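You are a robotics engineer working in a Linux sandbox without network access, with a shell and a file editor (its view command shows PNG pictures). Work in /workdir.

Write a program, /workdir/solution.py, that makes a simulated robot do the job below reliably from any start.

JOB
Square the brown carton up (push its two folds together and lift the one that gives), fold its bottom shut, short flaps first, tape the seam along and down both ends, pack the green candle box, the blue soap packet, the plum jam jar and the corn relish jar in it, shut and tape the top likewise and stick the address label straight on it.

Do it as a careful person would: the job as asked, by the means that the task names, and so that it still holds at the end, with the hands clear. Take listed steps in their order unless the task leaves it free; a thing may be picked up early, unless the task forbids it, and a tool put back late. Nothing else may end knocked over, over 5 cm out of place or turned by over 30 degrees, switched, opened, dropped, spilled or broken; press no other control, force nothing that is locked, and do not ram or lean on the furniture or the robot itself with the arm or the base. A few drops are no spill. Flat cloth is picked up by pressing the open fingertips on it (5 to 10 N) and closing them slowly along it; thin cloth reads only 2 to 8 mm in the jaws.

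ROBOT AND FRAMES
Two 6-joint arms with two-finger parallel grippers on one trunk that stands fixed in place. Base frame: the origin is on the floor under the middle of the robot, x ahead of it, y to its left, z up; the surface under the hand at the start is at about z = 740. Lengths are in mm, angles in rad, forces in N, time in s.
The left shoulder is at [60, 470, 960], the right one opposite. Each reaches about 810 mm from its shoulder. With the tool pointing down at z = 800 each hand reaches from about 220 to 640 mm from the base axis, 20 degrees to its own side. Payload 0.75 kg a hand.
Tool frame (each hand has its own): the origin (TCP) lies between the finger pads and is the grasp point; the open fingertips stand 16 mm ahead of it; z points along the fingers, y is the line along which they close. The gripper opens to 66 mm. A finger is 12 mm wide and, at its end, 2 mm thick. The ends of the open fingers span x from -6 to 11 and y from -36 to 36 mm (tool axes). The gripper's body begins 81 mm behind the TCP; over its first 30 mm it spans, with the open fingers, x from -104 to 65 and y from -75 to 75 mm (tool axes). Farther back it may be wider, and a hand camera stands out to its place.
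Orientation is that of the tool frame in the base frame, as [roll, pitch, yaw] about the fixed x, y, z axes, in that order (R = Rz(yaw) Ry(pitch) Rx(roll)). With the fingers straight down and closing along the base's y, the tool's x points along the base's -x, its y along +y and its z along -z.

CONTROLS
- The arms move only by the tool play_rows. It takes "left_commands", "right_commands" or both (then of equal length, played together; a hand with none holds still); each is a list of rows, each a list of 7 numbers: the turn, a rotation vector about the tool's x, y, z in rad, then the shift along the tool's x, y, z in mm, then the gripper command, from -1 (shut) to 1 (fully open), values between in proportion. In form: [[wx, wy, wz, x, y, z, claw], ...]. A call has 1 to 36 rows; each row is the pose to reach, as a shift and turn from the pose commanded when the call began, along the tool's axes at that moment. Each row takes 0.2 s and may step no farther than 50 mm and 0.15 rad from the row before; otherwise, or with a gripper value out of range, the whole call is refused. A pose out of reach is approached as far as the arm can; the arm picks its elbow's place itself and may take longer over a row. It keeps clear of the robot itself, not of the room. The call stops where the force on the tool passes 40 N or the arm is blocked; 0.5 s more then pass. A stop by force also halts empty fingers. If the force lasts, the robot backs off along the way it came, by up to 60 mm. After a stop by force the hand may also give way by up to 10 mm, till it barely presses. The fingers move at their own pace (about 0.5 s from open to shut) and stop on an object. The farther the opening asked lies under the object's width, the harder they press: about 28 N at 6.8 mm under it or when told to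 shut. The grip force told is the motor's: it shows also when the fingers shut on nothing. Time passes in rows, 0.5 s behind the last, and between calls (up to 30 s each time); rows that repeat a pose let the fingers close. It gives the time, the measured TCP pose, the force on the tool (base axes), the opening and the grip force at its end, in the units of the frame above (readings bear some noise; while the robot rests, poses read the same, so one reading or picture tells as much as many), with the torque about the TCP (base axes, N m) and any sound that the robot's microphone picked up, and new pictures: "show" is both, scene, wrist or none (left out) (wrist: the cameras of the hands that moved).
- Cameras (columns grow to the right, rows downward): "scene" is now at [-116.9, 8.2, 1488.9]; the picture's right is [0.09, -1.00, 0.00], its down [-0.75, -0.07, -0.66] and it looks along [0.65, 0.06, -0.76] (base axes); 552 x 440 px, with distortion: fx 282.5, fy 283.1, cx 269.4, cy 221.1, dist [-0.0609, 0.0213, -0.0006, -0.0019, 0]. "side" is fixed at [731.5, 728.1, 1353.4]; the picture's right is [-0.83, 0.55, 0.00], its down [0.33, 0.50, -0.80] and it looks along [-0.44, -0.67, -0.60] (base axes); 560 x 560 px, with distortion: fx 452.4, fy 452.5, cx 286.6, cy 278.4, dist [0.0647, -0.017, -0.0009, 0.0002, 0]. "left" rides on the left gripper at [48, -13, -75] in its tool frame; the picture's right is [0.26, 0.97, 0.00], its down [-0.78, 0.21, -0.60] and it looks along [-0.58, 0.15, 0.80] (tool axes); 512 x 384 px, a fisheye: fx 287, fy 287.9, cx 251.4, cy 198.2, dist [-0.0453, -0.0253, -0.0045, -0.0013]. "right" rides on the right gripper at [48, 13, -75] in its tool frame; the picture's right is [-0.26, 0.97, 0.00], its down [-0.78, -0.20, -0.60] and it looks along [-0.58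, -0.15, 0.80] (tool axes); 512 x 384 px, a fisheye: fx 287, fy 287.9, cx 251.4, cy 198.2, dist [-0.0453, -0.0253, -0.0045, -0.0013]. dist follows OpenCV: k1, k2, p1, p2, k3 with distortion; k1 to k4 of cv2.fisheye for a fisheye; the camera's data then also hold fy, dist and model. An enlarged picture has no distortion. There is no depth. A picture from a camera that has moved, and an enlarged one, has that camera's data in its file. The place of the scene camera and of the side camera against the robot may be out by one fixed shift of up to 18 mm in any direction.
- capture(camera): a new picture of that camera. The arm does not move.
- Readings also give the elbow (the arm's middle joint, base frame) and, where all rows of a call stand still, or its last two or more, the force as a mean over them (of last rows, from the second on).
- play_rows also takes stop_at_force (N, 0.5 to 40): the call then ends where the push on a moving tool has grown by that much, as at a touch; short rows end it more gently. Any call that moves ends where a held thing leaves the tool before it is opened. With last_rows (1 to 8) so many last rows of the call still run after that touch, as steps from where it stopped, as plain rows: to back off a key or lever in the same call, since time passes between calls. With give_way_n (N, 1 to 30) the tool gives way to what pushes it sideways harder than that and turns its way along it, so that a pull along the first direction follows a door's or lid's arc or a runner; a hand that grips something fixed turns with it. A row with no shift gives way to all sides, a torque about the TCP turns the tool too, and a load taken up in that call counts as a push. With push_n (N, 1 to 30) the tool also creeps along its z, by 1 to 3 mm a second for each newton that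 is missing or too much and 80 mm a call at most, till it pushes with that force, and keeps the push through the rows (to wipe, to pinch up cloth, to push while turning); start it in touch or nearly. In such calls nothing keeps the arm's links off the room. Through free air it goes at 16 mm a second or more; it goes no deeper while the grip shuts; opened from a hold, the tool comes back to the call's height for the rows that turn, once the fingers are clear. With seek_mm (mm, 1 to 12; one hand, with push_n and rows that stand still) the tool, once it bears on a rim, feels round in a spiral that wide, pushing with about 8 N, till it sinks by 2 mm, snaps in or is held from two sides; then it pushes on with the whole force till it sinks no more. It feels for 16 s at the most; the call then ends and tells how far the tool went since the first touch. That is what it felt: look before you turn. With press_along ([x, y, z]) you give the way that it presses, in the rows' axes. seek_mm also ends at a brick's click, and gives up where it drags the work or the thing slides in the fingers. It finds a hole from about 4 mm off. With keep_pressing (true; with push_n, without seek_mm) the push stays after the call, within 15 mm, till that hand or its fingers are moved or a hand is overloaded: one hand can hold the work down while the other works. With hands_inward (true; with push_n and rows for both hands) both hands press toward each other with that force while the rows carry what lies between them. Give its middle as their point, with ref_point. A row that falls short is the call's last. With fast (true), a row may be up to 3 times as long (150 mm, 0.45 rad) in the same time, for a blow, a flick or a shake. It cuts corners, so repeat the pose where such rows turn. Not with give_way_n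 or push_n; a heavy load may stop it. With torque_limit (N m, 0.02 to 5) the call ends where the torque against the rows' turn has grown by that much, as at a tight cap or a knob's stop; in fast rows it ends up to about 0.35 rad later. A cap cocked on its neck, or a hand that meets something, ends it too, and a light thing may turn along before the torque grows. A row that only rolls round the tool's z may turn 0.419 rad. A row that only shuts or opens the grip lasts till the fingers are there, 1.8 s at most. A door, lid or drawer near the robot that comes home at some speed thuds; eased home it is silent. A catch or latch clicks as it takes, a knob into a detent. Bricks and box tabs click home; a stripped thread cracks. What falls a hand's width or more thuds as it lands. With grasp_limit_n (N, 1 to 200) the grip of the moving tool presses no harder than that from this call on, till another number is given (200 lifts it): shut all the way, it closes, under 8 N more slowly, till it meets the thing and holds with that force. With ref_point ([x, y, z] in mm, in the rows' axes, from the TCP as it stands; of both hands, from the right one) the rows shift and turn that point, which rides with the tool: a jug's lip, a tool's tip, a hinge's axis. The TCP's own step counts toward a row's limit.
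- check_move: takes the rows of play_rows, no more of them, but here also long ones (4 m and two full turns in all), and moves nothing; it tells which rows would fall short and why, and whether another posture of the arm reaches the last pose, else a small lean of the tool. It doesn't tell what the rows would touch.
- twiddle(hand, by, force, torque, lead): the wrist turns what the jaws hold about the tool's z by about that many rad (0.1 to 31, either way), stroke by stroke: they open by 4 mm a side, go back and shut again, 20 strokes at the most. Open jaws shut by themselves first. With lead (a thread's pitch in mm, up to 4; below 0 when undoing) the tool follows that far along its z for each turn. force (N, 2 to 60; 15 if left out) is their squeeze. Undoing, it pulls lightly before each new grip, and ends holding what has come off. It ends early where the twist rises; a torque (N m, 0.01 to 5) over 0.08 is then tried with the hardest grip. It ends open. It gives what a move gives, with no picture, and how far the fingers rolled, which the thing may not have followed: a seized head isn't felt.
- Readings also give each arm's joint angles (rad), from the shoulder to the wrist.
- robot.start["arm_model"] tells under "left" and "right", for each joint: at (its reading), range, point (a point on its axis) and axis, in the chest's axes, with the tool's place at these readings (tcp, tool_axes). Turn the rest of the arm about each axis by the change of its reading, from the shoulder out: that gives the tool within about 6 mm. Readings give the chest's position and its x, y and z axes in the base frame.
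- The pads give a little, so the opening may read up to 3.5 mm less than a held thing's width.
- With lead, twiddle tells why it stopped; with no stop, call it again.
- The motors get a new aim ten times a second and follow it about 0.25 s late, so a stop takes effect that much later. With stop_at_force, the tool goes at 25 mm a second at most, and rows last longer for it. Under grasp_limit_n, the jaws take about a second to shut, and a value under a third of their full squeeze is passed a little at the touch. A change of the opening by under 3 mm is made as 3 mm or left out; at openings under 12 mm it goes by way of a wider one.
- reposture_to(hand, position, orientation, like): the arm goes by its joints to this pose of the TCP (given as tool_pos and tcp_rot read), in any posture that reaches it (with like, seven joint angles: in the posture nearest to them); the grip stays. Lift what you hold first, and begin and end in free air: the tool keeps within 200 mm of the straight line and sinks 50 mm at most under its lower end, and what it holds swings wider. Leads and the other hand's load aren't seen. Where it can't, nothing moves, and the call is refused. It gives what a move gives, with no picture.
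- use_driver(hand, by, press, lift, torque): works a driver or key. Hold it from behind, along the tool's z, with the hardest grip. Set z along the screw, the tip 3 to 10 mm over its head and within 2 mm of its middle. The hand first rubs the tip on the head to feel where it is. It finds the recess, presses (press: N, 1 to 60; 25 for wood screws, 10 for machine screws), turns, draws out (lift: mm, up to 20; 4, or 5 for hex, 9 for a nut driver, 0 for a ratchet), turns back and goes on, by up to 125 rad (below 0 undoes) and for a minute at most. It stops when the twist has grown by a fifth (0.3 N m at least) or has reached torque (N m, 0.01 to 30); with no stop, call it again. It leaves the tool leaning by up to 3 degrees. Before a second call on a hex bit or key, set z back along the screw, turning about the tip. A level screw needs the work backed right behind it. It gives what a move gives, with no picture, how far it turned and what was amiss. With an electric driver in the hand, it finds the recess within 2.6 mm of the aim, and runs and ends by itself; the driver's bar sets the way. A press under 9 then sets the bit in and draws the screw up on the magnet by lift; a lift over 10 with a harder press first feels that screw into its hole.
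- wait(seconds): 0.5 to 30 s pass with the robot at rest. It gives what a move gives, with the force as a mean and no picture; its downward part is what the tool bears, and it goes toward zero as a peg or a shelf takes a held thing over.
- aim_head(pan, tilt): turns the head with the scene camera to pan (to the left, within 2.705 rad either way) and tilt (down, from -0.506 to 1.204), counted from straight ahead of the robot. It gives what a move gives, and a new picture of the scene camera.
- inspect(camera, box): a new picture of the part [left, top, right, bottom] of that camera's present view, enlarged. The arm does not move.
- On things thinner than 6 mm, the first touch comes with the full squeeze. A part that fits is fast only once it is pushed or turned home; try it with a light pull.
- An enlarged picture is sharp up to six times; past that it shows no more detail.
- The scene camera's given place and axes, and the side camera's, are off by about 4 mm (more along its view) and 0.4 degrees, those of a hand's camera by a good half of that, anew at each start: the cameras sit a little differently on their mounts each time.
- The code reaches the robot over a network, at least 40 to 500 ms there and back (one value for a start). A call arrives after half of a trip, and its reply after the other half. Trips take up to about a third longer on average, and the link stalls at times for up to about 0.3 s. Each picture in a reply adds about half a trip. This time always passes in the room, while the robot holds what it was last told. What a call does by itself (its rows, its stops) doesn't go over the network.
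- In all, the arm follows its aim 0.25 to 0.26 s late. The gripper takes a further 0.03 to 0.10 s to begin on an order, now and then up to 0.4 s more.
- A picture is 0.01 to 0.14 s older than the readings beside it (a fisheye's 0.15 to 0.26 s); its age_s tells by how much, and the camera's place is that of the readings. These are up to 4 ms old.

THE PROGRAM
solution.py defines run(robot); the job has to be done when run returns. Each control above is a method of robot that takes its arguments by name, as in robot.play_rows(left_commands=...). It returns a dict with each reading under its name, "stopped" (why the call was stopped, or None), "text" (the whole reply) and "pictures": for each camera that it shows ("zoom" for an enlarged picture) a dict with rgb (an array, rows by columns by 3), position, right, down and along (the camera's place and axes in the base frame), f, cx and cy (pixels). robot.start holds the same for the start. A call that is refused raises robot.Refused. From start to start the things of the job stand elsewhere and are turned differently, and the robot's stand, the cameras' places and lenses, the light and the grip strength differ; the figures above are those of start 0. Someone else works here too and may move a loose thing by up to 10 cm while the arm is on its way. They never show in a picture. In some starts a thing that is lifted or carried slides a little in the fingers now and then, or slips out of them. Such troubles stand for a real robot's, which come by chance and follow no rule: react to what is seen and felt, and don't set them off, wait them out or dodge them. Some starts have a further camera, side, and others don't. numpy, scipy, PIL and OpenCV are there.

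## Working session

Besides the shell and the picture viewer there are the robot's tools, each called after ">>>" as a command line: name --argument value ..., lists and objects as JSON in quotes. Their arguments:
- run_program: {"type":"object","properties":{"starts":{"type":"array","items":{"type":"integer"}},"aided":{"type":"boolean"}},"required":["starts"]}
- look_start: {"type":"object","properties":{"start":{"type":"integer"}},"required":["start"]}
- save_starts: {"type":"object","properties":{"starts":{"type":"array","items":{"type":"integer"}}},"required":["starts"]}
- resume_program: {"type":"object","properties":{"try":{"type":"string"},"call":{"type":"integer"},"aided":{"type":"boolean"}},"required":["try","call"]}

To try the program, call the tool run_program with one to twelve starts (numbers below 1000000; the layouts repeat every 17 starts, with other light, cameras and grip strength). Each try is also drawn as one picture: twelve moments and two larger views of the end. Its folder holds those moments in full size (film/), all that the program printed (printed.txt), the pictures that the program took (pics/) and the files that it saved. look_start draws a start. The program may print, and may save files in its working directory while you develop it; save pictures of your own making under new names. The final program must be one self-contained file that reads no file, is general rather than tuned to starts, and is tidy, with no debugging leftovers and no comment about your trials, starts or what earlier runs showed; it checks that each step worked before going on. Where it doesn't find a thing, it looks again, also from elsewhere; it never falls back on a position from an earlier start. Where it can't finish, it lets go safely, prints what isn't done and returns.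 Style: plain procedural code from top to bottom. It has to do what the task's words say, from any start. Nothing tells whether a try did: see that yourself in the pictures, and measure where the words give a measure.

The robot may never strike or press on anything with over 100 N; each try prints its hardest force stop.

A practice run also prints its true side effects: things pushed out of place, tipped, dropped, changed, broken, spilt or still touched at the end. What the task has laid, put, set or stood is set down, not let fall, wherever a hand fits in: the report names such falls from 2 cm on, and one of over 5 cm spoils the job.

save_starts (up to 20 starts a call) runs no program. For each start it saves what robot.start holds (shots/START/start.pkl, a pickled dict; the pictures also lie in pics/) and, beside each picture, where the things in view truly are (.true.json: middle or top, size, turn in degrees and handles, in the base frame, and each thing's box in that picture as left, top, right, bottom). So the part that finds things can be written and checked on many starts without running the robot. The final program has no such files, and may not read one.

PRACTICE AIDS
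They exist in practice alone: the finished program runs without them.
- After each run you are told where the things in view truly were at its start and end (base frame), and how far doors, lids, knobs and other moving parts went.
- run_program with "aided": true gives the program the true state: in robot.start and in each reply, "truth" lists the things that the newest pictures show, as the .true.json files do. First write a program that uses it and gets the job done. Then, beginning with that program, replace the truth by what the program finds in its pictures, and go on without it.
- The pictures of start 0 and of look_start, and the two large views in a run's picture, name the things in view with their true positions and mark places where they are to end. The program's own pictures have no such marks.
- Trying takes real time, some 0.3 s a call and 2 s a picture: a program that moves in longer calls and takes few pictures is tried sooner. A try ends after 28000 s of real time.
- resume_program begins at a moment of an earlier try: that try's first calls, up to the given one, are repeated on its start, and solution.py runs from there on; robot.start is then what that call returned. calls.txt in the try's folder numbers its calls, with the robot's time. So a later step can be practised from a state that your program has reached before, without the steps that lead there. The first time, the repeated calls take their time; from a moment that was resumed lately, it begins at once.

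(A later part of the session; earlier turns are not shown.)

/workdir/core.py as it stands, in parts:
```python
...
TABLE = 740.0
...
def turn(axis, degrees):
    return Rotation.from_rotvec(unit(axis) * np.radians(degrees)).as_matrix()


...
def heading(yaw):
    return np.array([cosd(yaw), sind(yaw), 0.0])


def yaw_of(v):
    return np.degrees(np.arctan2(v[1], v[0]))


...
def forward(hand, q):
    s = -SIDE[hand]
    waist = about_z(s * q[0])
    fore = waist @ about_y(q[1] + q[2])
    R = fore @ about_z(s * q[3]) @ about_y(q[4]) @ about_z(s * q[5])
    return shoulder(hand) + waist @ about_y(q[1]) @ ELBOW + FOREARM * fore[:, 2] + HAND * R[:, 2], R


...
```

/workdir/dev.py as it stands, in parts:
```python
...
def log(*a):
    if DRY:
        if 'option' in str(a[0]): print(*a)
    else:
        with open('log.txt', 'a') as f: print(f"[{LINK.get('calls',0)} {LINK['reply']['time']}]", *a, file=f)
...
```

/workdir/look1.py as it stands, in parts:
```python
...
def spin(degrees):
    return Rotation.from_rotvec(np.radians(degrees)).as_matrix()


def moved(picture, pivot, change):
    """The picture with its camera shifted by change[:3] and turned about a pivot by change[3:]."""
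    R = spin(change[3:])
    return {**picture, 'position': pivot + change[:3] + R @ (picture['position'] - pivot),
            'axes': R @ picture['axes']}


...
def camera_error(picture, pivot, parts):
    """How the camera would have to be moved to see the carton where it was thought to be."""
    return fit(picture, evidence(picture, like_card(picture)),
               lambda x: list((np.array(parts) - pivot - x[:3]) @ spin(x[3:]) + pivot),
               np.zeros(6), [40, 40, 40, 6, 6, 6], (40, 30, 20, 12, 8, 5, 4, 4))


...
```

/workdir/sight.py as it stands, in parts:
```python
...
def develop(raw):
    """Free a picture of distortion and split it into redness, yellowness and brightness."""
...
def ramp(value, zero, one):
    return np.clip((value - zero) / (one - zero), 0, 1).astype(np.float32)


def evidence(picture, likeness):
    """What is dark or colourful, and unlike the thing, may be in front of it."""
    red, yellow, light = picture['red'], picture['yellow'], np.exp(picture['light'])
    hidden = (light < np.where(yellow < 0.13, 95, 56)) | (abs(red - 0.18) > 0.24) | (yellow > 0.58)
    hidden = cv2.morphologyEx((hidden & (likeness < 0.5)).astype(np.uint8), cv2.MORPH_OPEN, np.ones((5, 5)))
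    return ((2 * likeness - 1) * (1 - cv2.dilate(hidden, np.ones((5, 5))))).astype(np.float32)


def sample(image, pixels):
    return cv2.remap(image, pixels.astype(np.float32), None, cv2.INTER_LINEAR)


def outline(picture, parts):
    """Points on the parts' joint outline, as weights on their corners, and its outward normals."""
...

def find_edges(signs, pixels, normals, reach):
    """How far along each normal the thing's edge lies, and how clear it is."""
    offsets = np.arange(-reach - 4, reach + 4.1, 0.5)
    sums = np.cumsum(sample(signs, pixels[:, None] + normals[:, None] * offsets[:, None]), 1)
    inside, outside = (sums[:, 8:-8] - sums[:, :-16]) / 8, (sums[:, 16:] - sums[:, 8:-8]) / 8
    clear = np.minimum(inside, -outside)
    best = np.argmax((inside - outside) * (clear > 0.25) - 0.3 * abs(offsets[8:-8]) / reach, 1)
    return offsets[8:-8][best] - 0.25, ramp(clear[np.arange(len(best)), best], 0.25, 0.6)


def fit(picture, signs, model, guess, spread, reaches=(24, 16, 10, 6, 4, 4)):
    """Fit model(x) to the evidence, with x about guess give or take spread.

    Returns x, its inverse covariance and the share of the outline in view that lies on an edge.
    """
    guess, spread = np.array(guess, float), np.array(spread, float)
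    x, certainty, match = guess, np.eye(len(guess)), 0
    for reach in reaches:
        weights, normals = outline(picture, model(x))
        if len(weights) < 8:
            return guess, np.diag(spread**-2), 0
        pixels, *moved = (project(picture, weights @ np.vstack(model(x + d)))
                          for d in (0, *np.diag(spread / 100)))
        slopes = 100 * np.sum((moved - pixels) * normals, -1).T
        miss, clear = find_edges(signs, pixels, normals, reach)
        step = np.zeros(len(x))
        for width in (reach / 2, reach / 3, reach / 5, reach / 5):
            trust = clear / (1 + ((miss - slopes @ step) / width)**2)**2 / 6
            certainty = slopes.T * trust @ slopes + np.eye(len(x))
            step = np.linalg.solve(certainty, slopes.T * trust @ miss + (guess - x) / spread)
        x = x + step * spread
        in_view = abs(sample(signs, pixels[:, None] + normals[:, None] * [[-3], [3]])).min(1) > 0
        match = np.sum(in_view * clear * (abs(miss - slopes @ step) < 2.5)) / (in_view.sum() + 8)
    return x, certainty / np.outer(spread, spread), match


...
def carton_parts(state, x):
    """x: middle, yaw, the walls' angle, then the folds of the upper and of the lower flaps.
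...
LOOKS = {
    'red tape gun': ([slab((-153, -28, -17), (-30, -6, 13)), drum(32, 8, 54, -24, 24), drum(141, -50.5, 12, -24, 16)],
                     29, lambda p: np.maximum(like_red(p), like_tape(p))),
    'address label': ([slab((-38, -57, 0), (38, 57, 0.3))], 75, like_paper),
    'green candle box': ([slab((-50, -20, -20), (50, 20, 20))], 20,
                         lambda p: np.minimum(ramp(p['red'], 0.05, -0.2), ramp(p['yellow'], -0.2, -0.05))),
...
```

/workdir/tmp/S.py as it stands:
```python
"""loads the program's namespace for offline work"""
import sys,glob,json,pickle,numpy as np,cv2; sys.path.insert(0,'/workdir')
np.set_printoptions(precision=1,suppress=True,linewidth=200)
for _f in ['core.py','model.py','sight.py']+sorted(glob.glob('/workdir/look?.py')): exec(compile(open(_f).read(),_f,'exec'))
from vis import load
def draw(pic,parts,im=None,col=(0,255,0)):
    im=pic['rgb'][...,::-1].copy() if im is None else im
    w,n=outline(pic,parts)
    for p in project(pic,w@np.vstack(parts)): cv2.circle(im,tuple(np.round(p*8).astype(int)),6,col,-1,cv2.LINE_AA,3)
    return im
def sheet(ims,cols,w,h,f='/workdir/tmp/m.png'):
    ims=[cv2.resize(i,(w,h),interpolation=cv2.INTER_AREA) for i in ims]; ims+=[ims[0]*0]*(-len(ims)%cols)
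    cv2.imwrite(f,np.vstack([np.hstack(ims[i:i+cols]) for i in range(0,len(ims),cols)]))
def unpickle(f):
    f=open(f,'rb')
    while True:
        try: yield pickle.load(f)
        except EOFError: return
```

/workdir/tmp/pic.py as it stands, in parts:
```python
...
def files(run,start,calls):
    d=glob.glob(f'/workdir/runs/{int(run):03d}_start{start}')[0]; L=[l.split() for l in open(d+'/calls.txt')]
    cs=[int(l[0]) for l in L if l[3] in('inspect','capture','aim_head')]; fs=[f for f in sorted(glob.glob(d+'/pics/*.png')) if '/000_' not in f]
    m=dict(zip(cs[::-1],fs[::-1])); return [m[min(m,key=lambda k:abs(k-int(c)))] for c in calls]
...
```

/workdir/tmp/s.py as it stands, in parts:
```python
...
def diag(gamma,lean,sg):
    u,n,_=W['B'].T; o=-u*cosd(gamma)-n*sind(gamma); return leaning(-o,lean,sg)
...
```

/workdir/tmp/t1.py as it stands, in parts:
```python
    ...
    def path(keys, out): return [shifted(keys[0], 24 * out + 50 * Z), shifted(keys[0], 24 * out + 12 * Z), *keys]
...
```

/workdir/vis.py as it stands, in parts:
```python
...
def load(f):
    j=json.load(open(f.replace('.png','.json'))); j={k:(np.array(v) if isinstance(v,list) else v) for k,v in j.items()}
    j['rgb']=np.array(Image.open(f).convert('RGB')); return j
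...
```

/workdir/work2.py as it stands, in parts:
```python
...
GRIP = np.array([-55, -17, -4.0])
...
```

```bash
cd /workdir && export OMP_NUM_THREADS=1 && cat > tmp/ev4.py <<'E'
exec(open('tmp/S.py').read())
sys.path.insert(0,'tmp'); from pic import files
ROLLER = np.array([141, -50.5, 0]); GRIP = np.array([-55, -17, -4.0]); held=(turn(Y, 14) @ np.diag([1.0, -1, -1])).T
ims=[]; FIX={'5':np.array([12.7,-14.6,-7.1,-0.3,-0.1,-0.1])}
for d in sys.argv[1:]:
    run,st=d.split('/')[-1].split('_start')
    calls=[int(l[1:].split()[0]) for l in open(d+'/log.txt') if '  held' in l or 'no gun' in l]
    for call,stage,truth,js,box in unpickle(d+'/truth.pkl'):
        T={t['name']:t for t in truth}
        if st not in FIX and stage in('free_carton','square_up'):
            pic=develop(load(files(run,st,[call])[0])); t=T['brown carton']; u=-heading(t['yaw']); m=np.array(t['centre'])-85*u
            x,H,_=camera_error(pic,pic['position'],carton_parts('lying',np.r_[m[:2],TABLE,yaw_of(u),2.2,np.zeros(8)])); FIX[st]=np.linalg.solve(H+np.diag(np.array([10,10,10,.3,.3,.3])**-2),H@x)
        if call not in calls and call+1 not in calls: continue
        pic=develop(load(files(run,st,[call])[0]))
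        if pic['position'][0]>0: continue
        pic=moved(pic,pic['position'],FIX[st]); p,R=forward('left',js['left'][0])
        def place(x): 
            G=R@spin(x[3:])@held; return p+R@x[:3]-G@GRIP,G
        def model(x):
            c,G=place(x); return [part@G.T+c for part in LOOKS['red tape gun'][0]]
        x,H,match=fit(pic,evidence(pic,LOOKS['red tape gun'][2](pic)),model,np.zeros(6),[8,8,8,4,10,4],(40,30,20,12,8,5,4,4))
        c,G=place(x); t=T.get('red tape gun')
        print(run,st,call,x,round(match,2),t and (c-t['centre'],c+G@[-93.3,-17.2,0]-t['handles'][0]), np.sqrt(np.diag(np.linalg.inv(H))))
        ims.append(draw(pic,model(x)))
sheet(ims[:12],4,414,330)
E
python3 tmp/ev4.py runs/070_start5 runs/075_start5 runs/070_start7
```

```text
070 5 172 [-2.3  4.6 -3.1 -2.9  1.5 -0.2] 0.55 (array([-0.6,  0.8, -1.4]), array([-3.1,  2.3, -2. ])) [6.8 2.8 2.  1.7 1.1 1. ]
070 5 177 [-1.6  4.6 -3.8 -2.3  1.  -0.2] 0.52 (array([-1.2,  1. , -1.3]), array([-3.5,  2.7, -1.7])) [7.  2.4 1.8 2.  1.2 0.9]
070 5 188 [-1.7  2.3 -0.5 -1.1  2.1 -0.6] 0.59 (array([-1.2, -1.5, -1.1]), array([-1.8, -2.1, -1.3])) [4.  3.9 1.4 1.8 0.9 1.4]
070 5 208 [-2.1  1.4 -0.2  3.2  1.2 -2. ] 0.54 (array([ 6. , -0.6, -3.9]), array([ 5. ,  0.6, -6. ])) [3.6 5.7 2.7 0.7 0.3 1.1]
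070 5 213 [-1.6  1.  -0.2  3.4  1.2 -2.2] 0.52 (array([ 5.6, -0.9, -4.2]), array([ 4.9,  0.4, -5.3])) [3.6 5.4 2.7 0.7 0.3 1. ]
070 5 225 [ 2.7  1.1 -3.7  0.9 -1.6  3.9] 0.43 (array([-1.7, -3. , -0.7]), array([-1.7, -3.6, -0.6])) [3.2 3.  2.2 1.7 0.6 0.6]
075 5 413 [-4.   7.4  5.3 -1.5 -2.4 -1.3] 0.28 (array([ 5.8, -8.6,  0.2]), array([ 4.8, -3.2,  0.3])) [6.7 4.4 1.3 3.1 0.8 2.4]
075 5 416 [-3.2  6.7  5.6 -1.5 -2.4 -1.5] 0.32 (array([ 5.6, -8.8, -0.6]), array([ 4.2, -2.7, -0.5])) [6.7 3.  1.2 3.  0.8 1.4]
075 5 430 [-3.1  2.8 -0.7  0.1 -1.3 -1.6] 0.59 (array([-0.2, -2.4, -2.2]), array([-0.1, -1.8, -2.9])) [4.8 3.9 0.9 0.9 0.4 1.3]
075 5 432 [-2.7  2.7 -2.1 -1.7 -0.1 -1.3] 0.51 (array([-0.5, -1. , -2.3]), array([-0.4, -1.6, -3. ])) [5.2 4.3 1.3 2.2 1.1 1.4]
075 5 455 [-4.2 -2.6 -4.1  2.6 -0.9  1.4] 0.44 (array([ 2. , -0. ,  2.5]), array([ 2.6,  2.4, -3.8])) [3.4 6.1 2.  0.7 0.3 1.6]
075 5 460 [-2.5 -2.8 -4.4  3.9 -1.3  3.2] 0.5 (array([ 0.8, -0.2,  0.1]), array([ 0.4,  0.3, -3.8])) [4.1 5.6 2.3 1.  0.3 1.2]
070 7 174 [-0.7  5.9 -0.7 -1.2 -0.1 -0.6] 0.46 (array([-7.8,  2.3,  5.3]), array([-14.7,   4.7,   6.6])) [6.7 2.2 4.  3.  3.2 1.2]
070 7 179 [-1.9  8.   2.  -1.6  2.6 -1.3] 0.38 (array([-7.5,  3.6,  8.2]), array([-10.4,   3.3,   7.7])) [7.1 1.3 3.1 3.1 1.8 1.1]
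070 7 192 [-1.   4.1  1.7  0.3  1.3 -2.1] 0.45 (array([-8.3,  0.7,  4.8]), array([-13.1,   0.4,   5.6])) [4.3 2.8 2.4 2.5 1.2 1.1]
070 7 196 [-1.5  4.   0.2 -0.6  1.3 -1.3] 0.46 (array([-8.2,  2.1,  5.3]), array([-13.5,   1.1,   6.8])) [4.  2.6 2.1 3.  1.3 1.1]
070 7 216 [ -2.8  -0.9 -12.8  -1.6  -3.3   3.2] 0.36 (array([-20.4,  -6.1,  -2.6]), array([-24.4,  -5.8,   5.8])) [1.7 4.2 2.5 1.2 0.7 1.3]
070 7 221 [-13.9   1.4  -3.5   1.7  -4.   -5.5] 0.41 (array([-8.4, -0.6,  6.2]), array([-9.8,  0.5,  2.2])) [2.8 4.8 2.8 1.2 0.5 1. ]
070 7 235 [-6.   6.  -5.5  0.4 -4.1  0.4] 0.53 (array([-12.2,  -6. ,   4.5]), array([-14.1,  -3. ,   4. ])) [3.  5.5 1.1 0.7 0.6 2.1]
```

View /workdir/tmp/m.png

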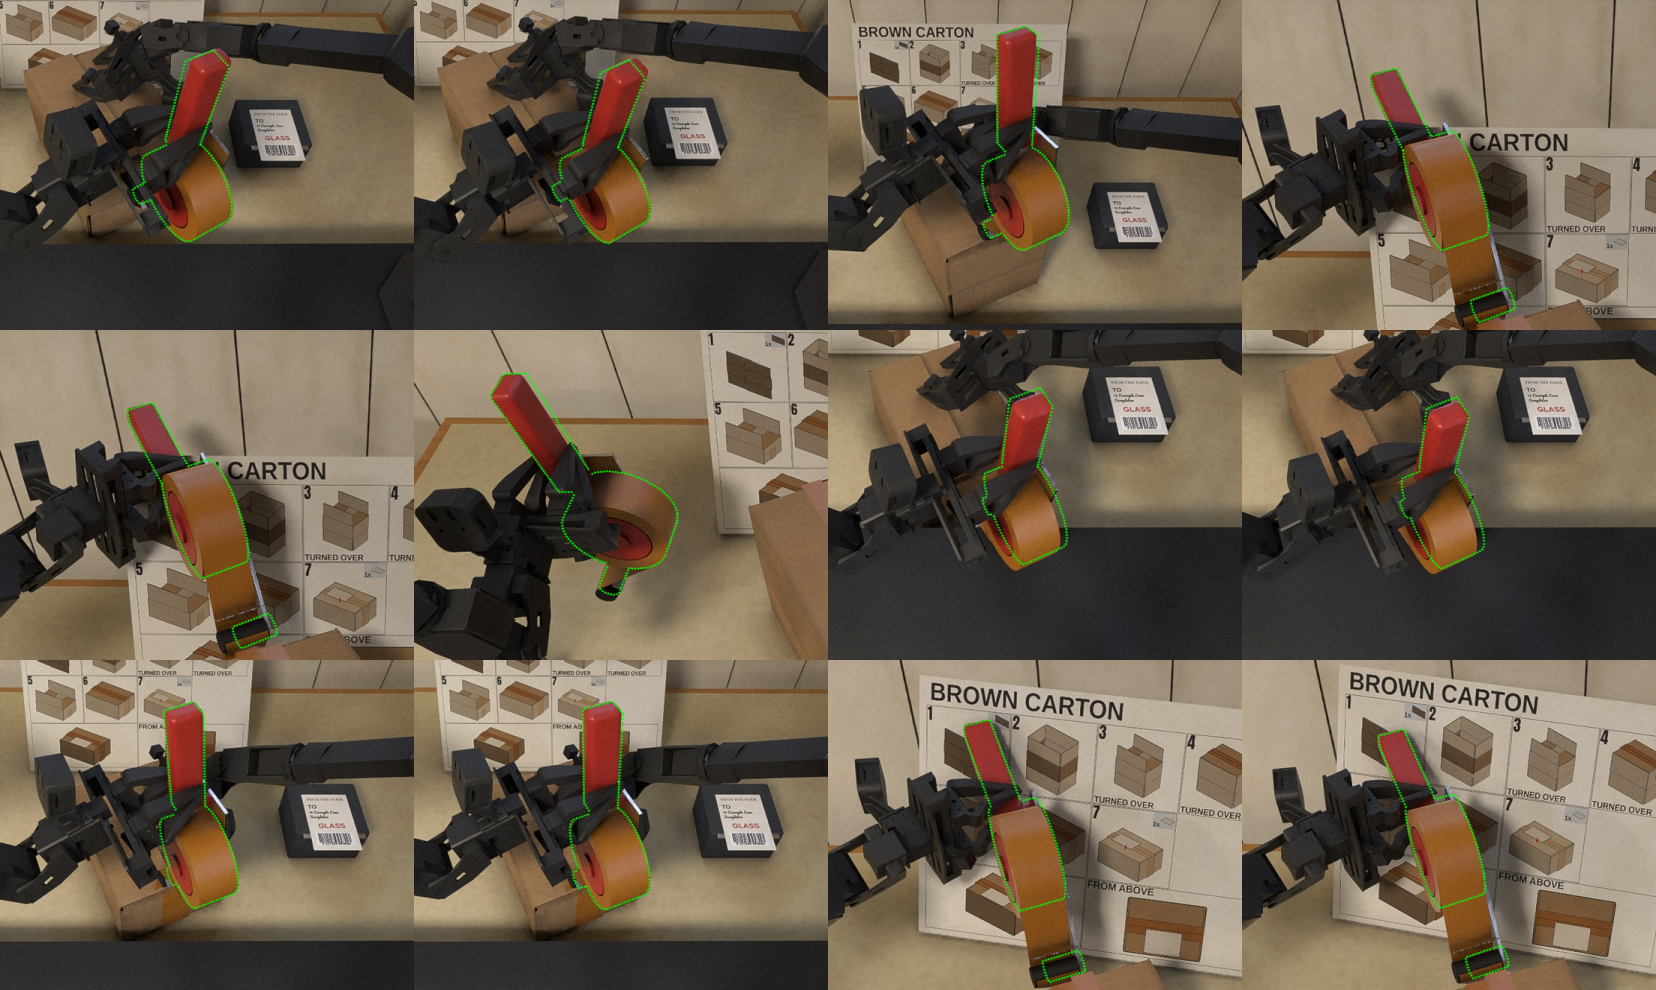

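```bash
cd /workdir && export OMP_NUM_THREADS=1 && python3 - <<'E'
s=open('sight.py').read()
a=s.index('def find_edges'); b=s.index('def fit(')
s=s[:a]+'''def find_edges(signs, pixels, normals, reach):
    """How far along each normal the thing's edge lies, and how clear it is.

    An edge against what may hide the thing counts only where it lies outside the outline.
    """
    offsets = np.arange(-reach - 4, reach + 4.1, 0.5)
    sums = np.cumsum(sample(signs, pixels[:, None] + normals[:, None] * offsets[:, None]), 1)
    inside, outside = (sums[:, 8:-8] - sums[:, :-16]) / 8, (sums[:, 16:] - sums[:, 8:-8]) / 8
    offsets = offsets[8:-8] - 0.25
    filled = sums[:, 8:-8] - sums[:, [sums.shape[1] // 2]] > 1.4 * offsets
    clear = np.minimum(inside, 0.6 * (filled & (offsets > -1)) - outside)
    best = np.argmax((inside - outside) * (clear > 0.25) - 0.3 * abs(offsets) / reach, 1)
    return offsets[best], ramp(clear[np.arange(len(best)), best], 0.25, 0.6)


'''+s[b:]
open('sight.py','w').write(s)
E
sed -i "s/for part in LOOKS\['red tape gun'\]\[0\]\]/for part in LOOKS['red tape gun'][0][:2]+[slab((32,-50,-24),(125,-40,24))]]/" tmp/ev4.py; python3 tmp/ev4.py runs/070_start5 runs/075_start5 | cut -c1-110;  python3 tmp/ev.py runs/070_start5 runs/074_start5 runs/075_start5 | grep BAD | cut -c1-90; python3 - <<'E'
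exec(open('/workdir/tmp/S.py').read())
ims=[]
for d in ('080_start1','080_start3','077_start7','077_start0'):
    p=develop(load(sorted(glob.glob(f'runs/{d}/pics/*scene.png'))[1])); ims.append(p['rgb'][40:300,110:450,::-1]); ims.append(cv2.cvtColor(np.clip((p['yellow']-0.2)*900+128,0,255).astype(np.uint8),cv2.COLOR_GRAY2BGR)[40:300,110:450])
sheet(ims,4,340,260)
E
```

```text
070 5 172 [ 0.5  4.7  0.7 -1.3  2.7 -0.6] 0.52 (array([ 1. , -1.4, -2.9]), array([-0.5, -2.2, -3.7])) [5.3 2.4
070 5 177 [-0.3  4.2  1.6  1.1  1.8 -1.1] 0.47 (array([ 0.5, -2.4, -1. ]), array([-0.8, -2.8, -1.4])) [5.5 2.1
070 5 188 [-2.   1.9 -0.6 -1.2  2.  -0.6] 0.58 (array([-1.6, -1.4, -0.8]), array([-2.2, -2. , -1.1])) [4.3 4.2
070 5 208 [-1.1  1.4 -0.7  3.2  1.1 -1.4] 0.55 (array([ 5.1, -1. , -4.8]), array([ 3.9,  0.4, -5.9])) [3.  4.6
070 5 213 [-6.5 -0.3  1.4  2.   1.9 -5.7] 0.55 (array([9.6, 1.8, 2.4]), array([ 9.8,  2.2, -4.9])) [3.8 5.4 2.
070 5 225 [ 4.3  2.4 -3.   0.2 -1.1  3.6] 0.41 (array([-0.8, -2.5, -2. ]), array([-0.1, -2.4, -2.1])) [4.6 3.9
075 5 413 [-1.3  5.1 -0.1 -1.5  0.8 -0.1] 0.34 (array([ 2.1, -1.9, -4. ]), array([ 1.3, -2. , -3.6])) [6.2 2.3
075 5 416 [-0.8  4.8  0.3 -1.9  1.1 -0.1] 0.28 (array([ 2.4, -1.9, -4.6]), array([ 1. , -1.5, -4.1])) [6.5 2.1
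075 5 430 [-0.9  4.8 -1.3 -0.7 -1.2 -2.1] 0.57 (array([ 0.8, -2.1, -4.3]), array([ 1.9, -1.1, -5.3])) [4.4 3.5
075 5 432 [-0.6  4.4 -1.3 -0.1 -1.3 -2.3] 0.58 (array([ 1.2, -2.2, -4.1]), array([ 1.8, -1.3, -5.1])) [4.  3.3
075 5 455 [-7.3 -1.2 -3.5  3.1 -0.7 -0.2] 0.58 (array([5. , 1.8, 3.6]), array([ 6.2,  3.8, -5. ])) [3.3 5.8 1.
075 5 460 [-7.2 -3.4 -3.4  2.9 -1.   0. ] 0.53 (array([5. , 2.1, 5.1]), array([ 5.2,  2.1, -4.3])) [4.2 5.5 2.
070 103 stand_up [ 5.1 -0.6 -0.2  0.1] [-1.  4.  2.  6.] 0.91 BAD
070 105 fold_bottom_ [ 4.7 -0.5 -0.2  0.2] [-1.  4.  2.  2.] 0.9 BAD
070 111 fold_bottom_ [ 3.8 -1.4  0.5  0.9] [ 0.  3.  2. 18.] 0.86 BAD
070 113 fold_bottom_ [ 5.6 -0.2  0.7  0.5] [ 8.  5.  2. -2.] 0.83 BAD
070 125 fold_bottom_ [ 4.9 -1.1  0.7  0.3] [ 1.  2.  2. -4.] 0.87 BAD
070 244 turn_over [14.5  2.9 -0.1 -2. ] [-6.  6. -8. -8.] 0.31 BAD
074 269 spread_flaps [ 2.2  0.4  0.8 -0.4] [ 3.  2. -0. -9.] 0.68 BAD
074 271 spread_flaps [ 3.7  0.3  0.5 -0.6] [1. 2. 2. 2.] 0.63 BAD
074 281 pack_all [ 2.5  0.4  0.7 -0.1] [ 1. -3.  1.  2.] 0.63 BAD
074 308 pack_all [ 3.2  0.4  0.6 -0.7] [2. 2. 1. 6.] 0.65 BAD
074 331 pack_all [ 0.5 -1.   0.6  1.3] [ 2.  2. -0.  7.] 0.7 BAD
075 370 shut_top [ 2.1 -0.3  0.2 -1. ] [ 2.  2.  1. -1.] 0.63 BAD
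075 376 shut_top [ 1.  -0.   0.2 -1.8] [ 2.  6. nan  1.] 0.68 BAD
```

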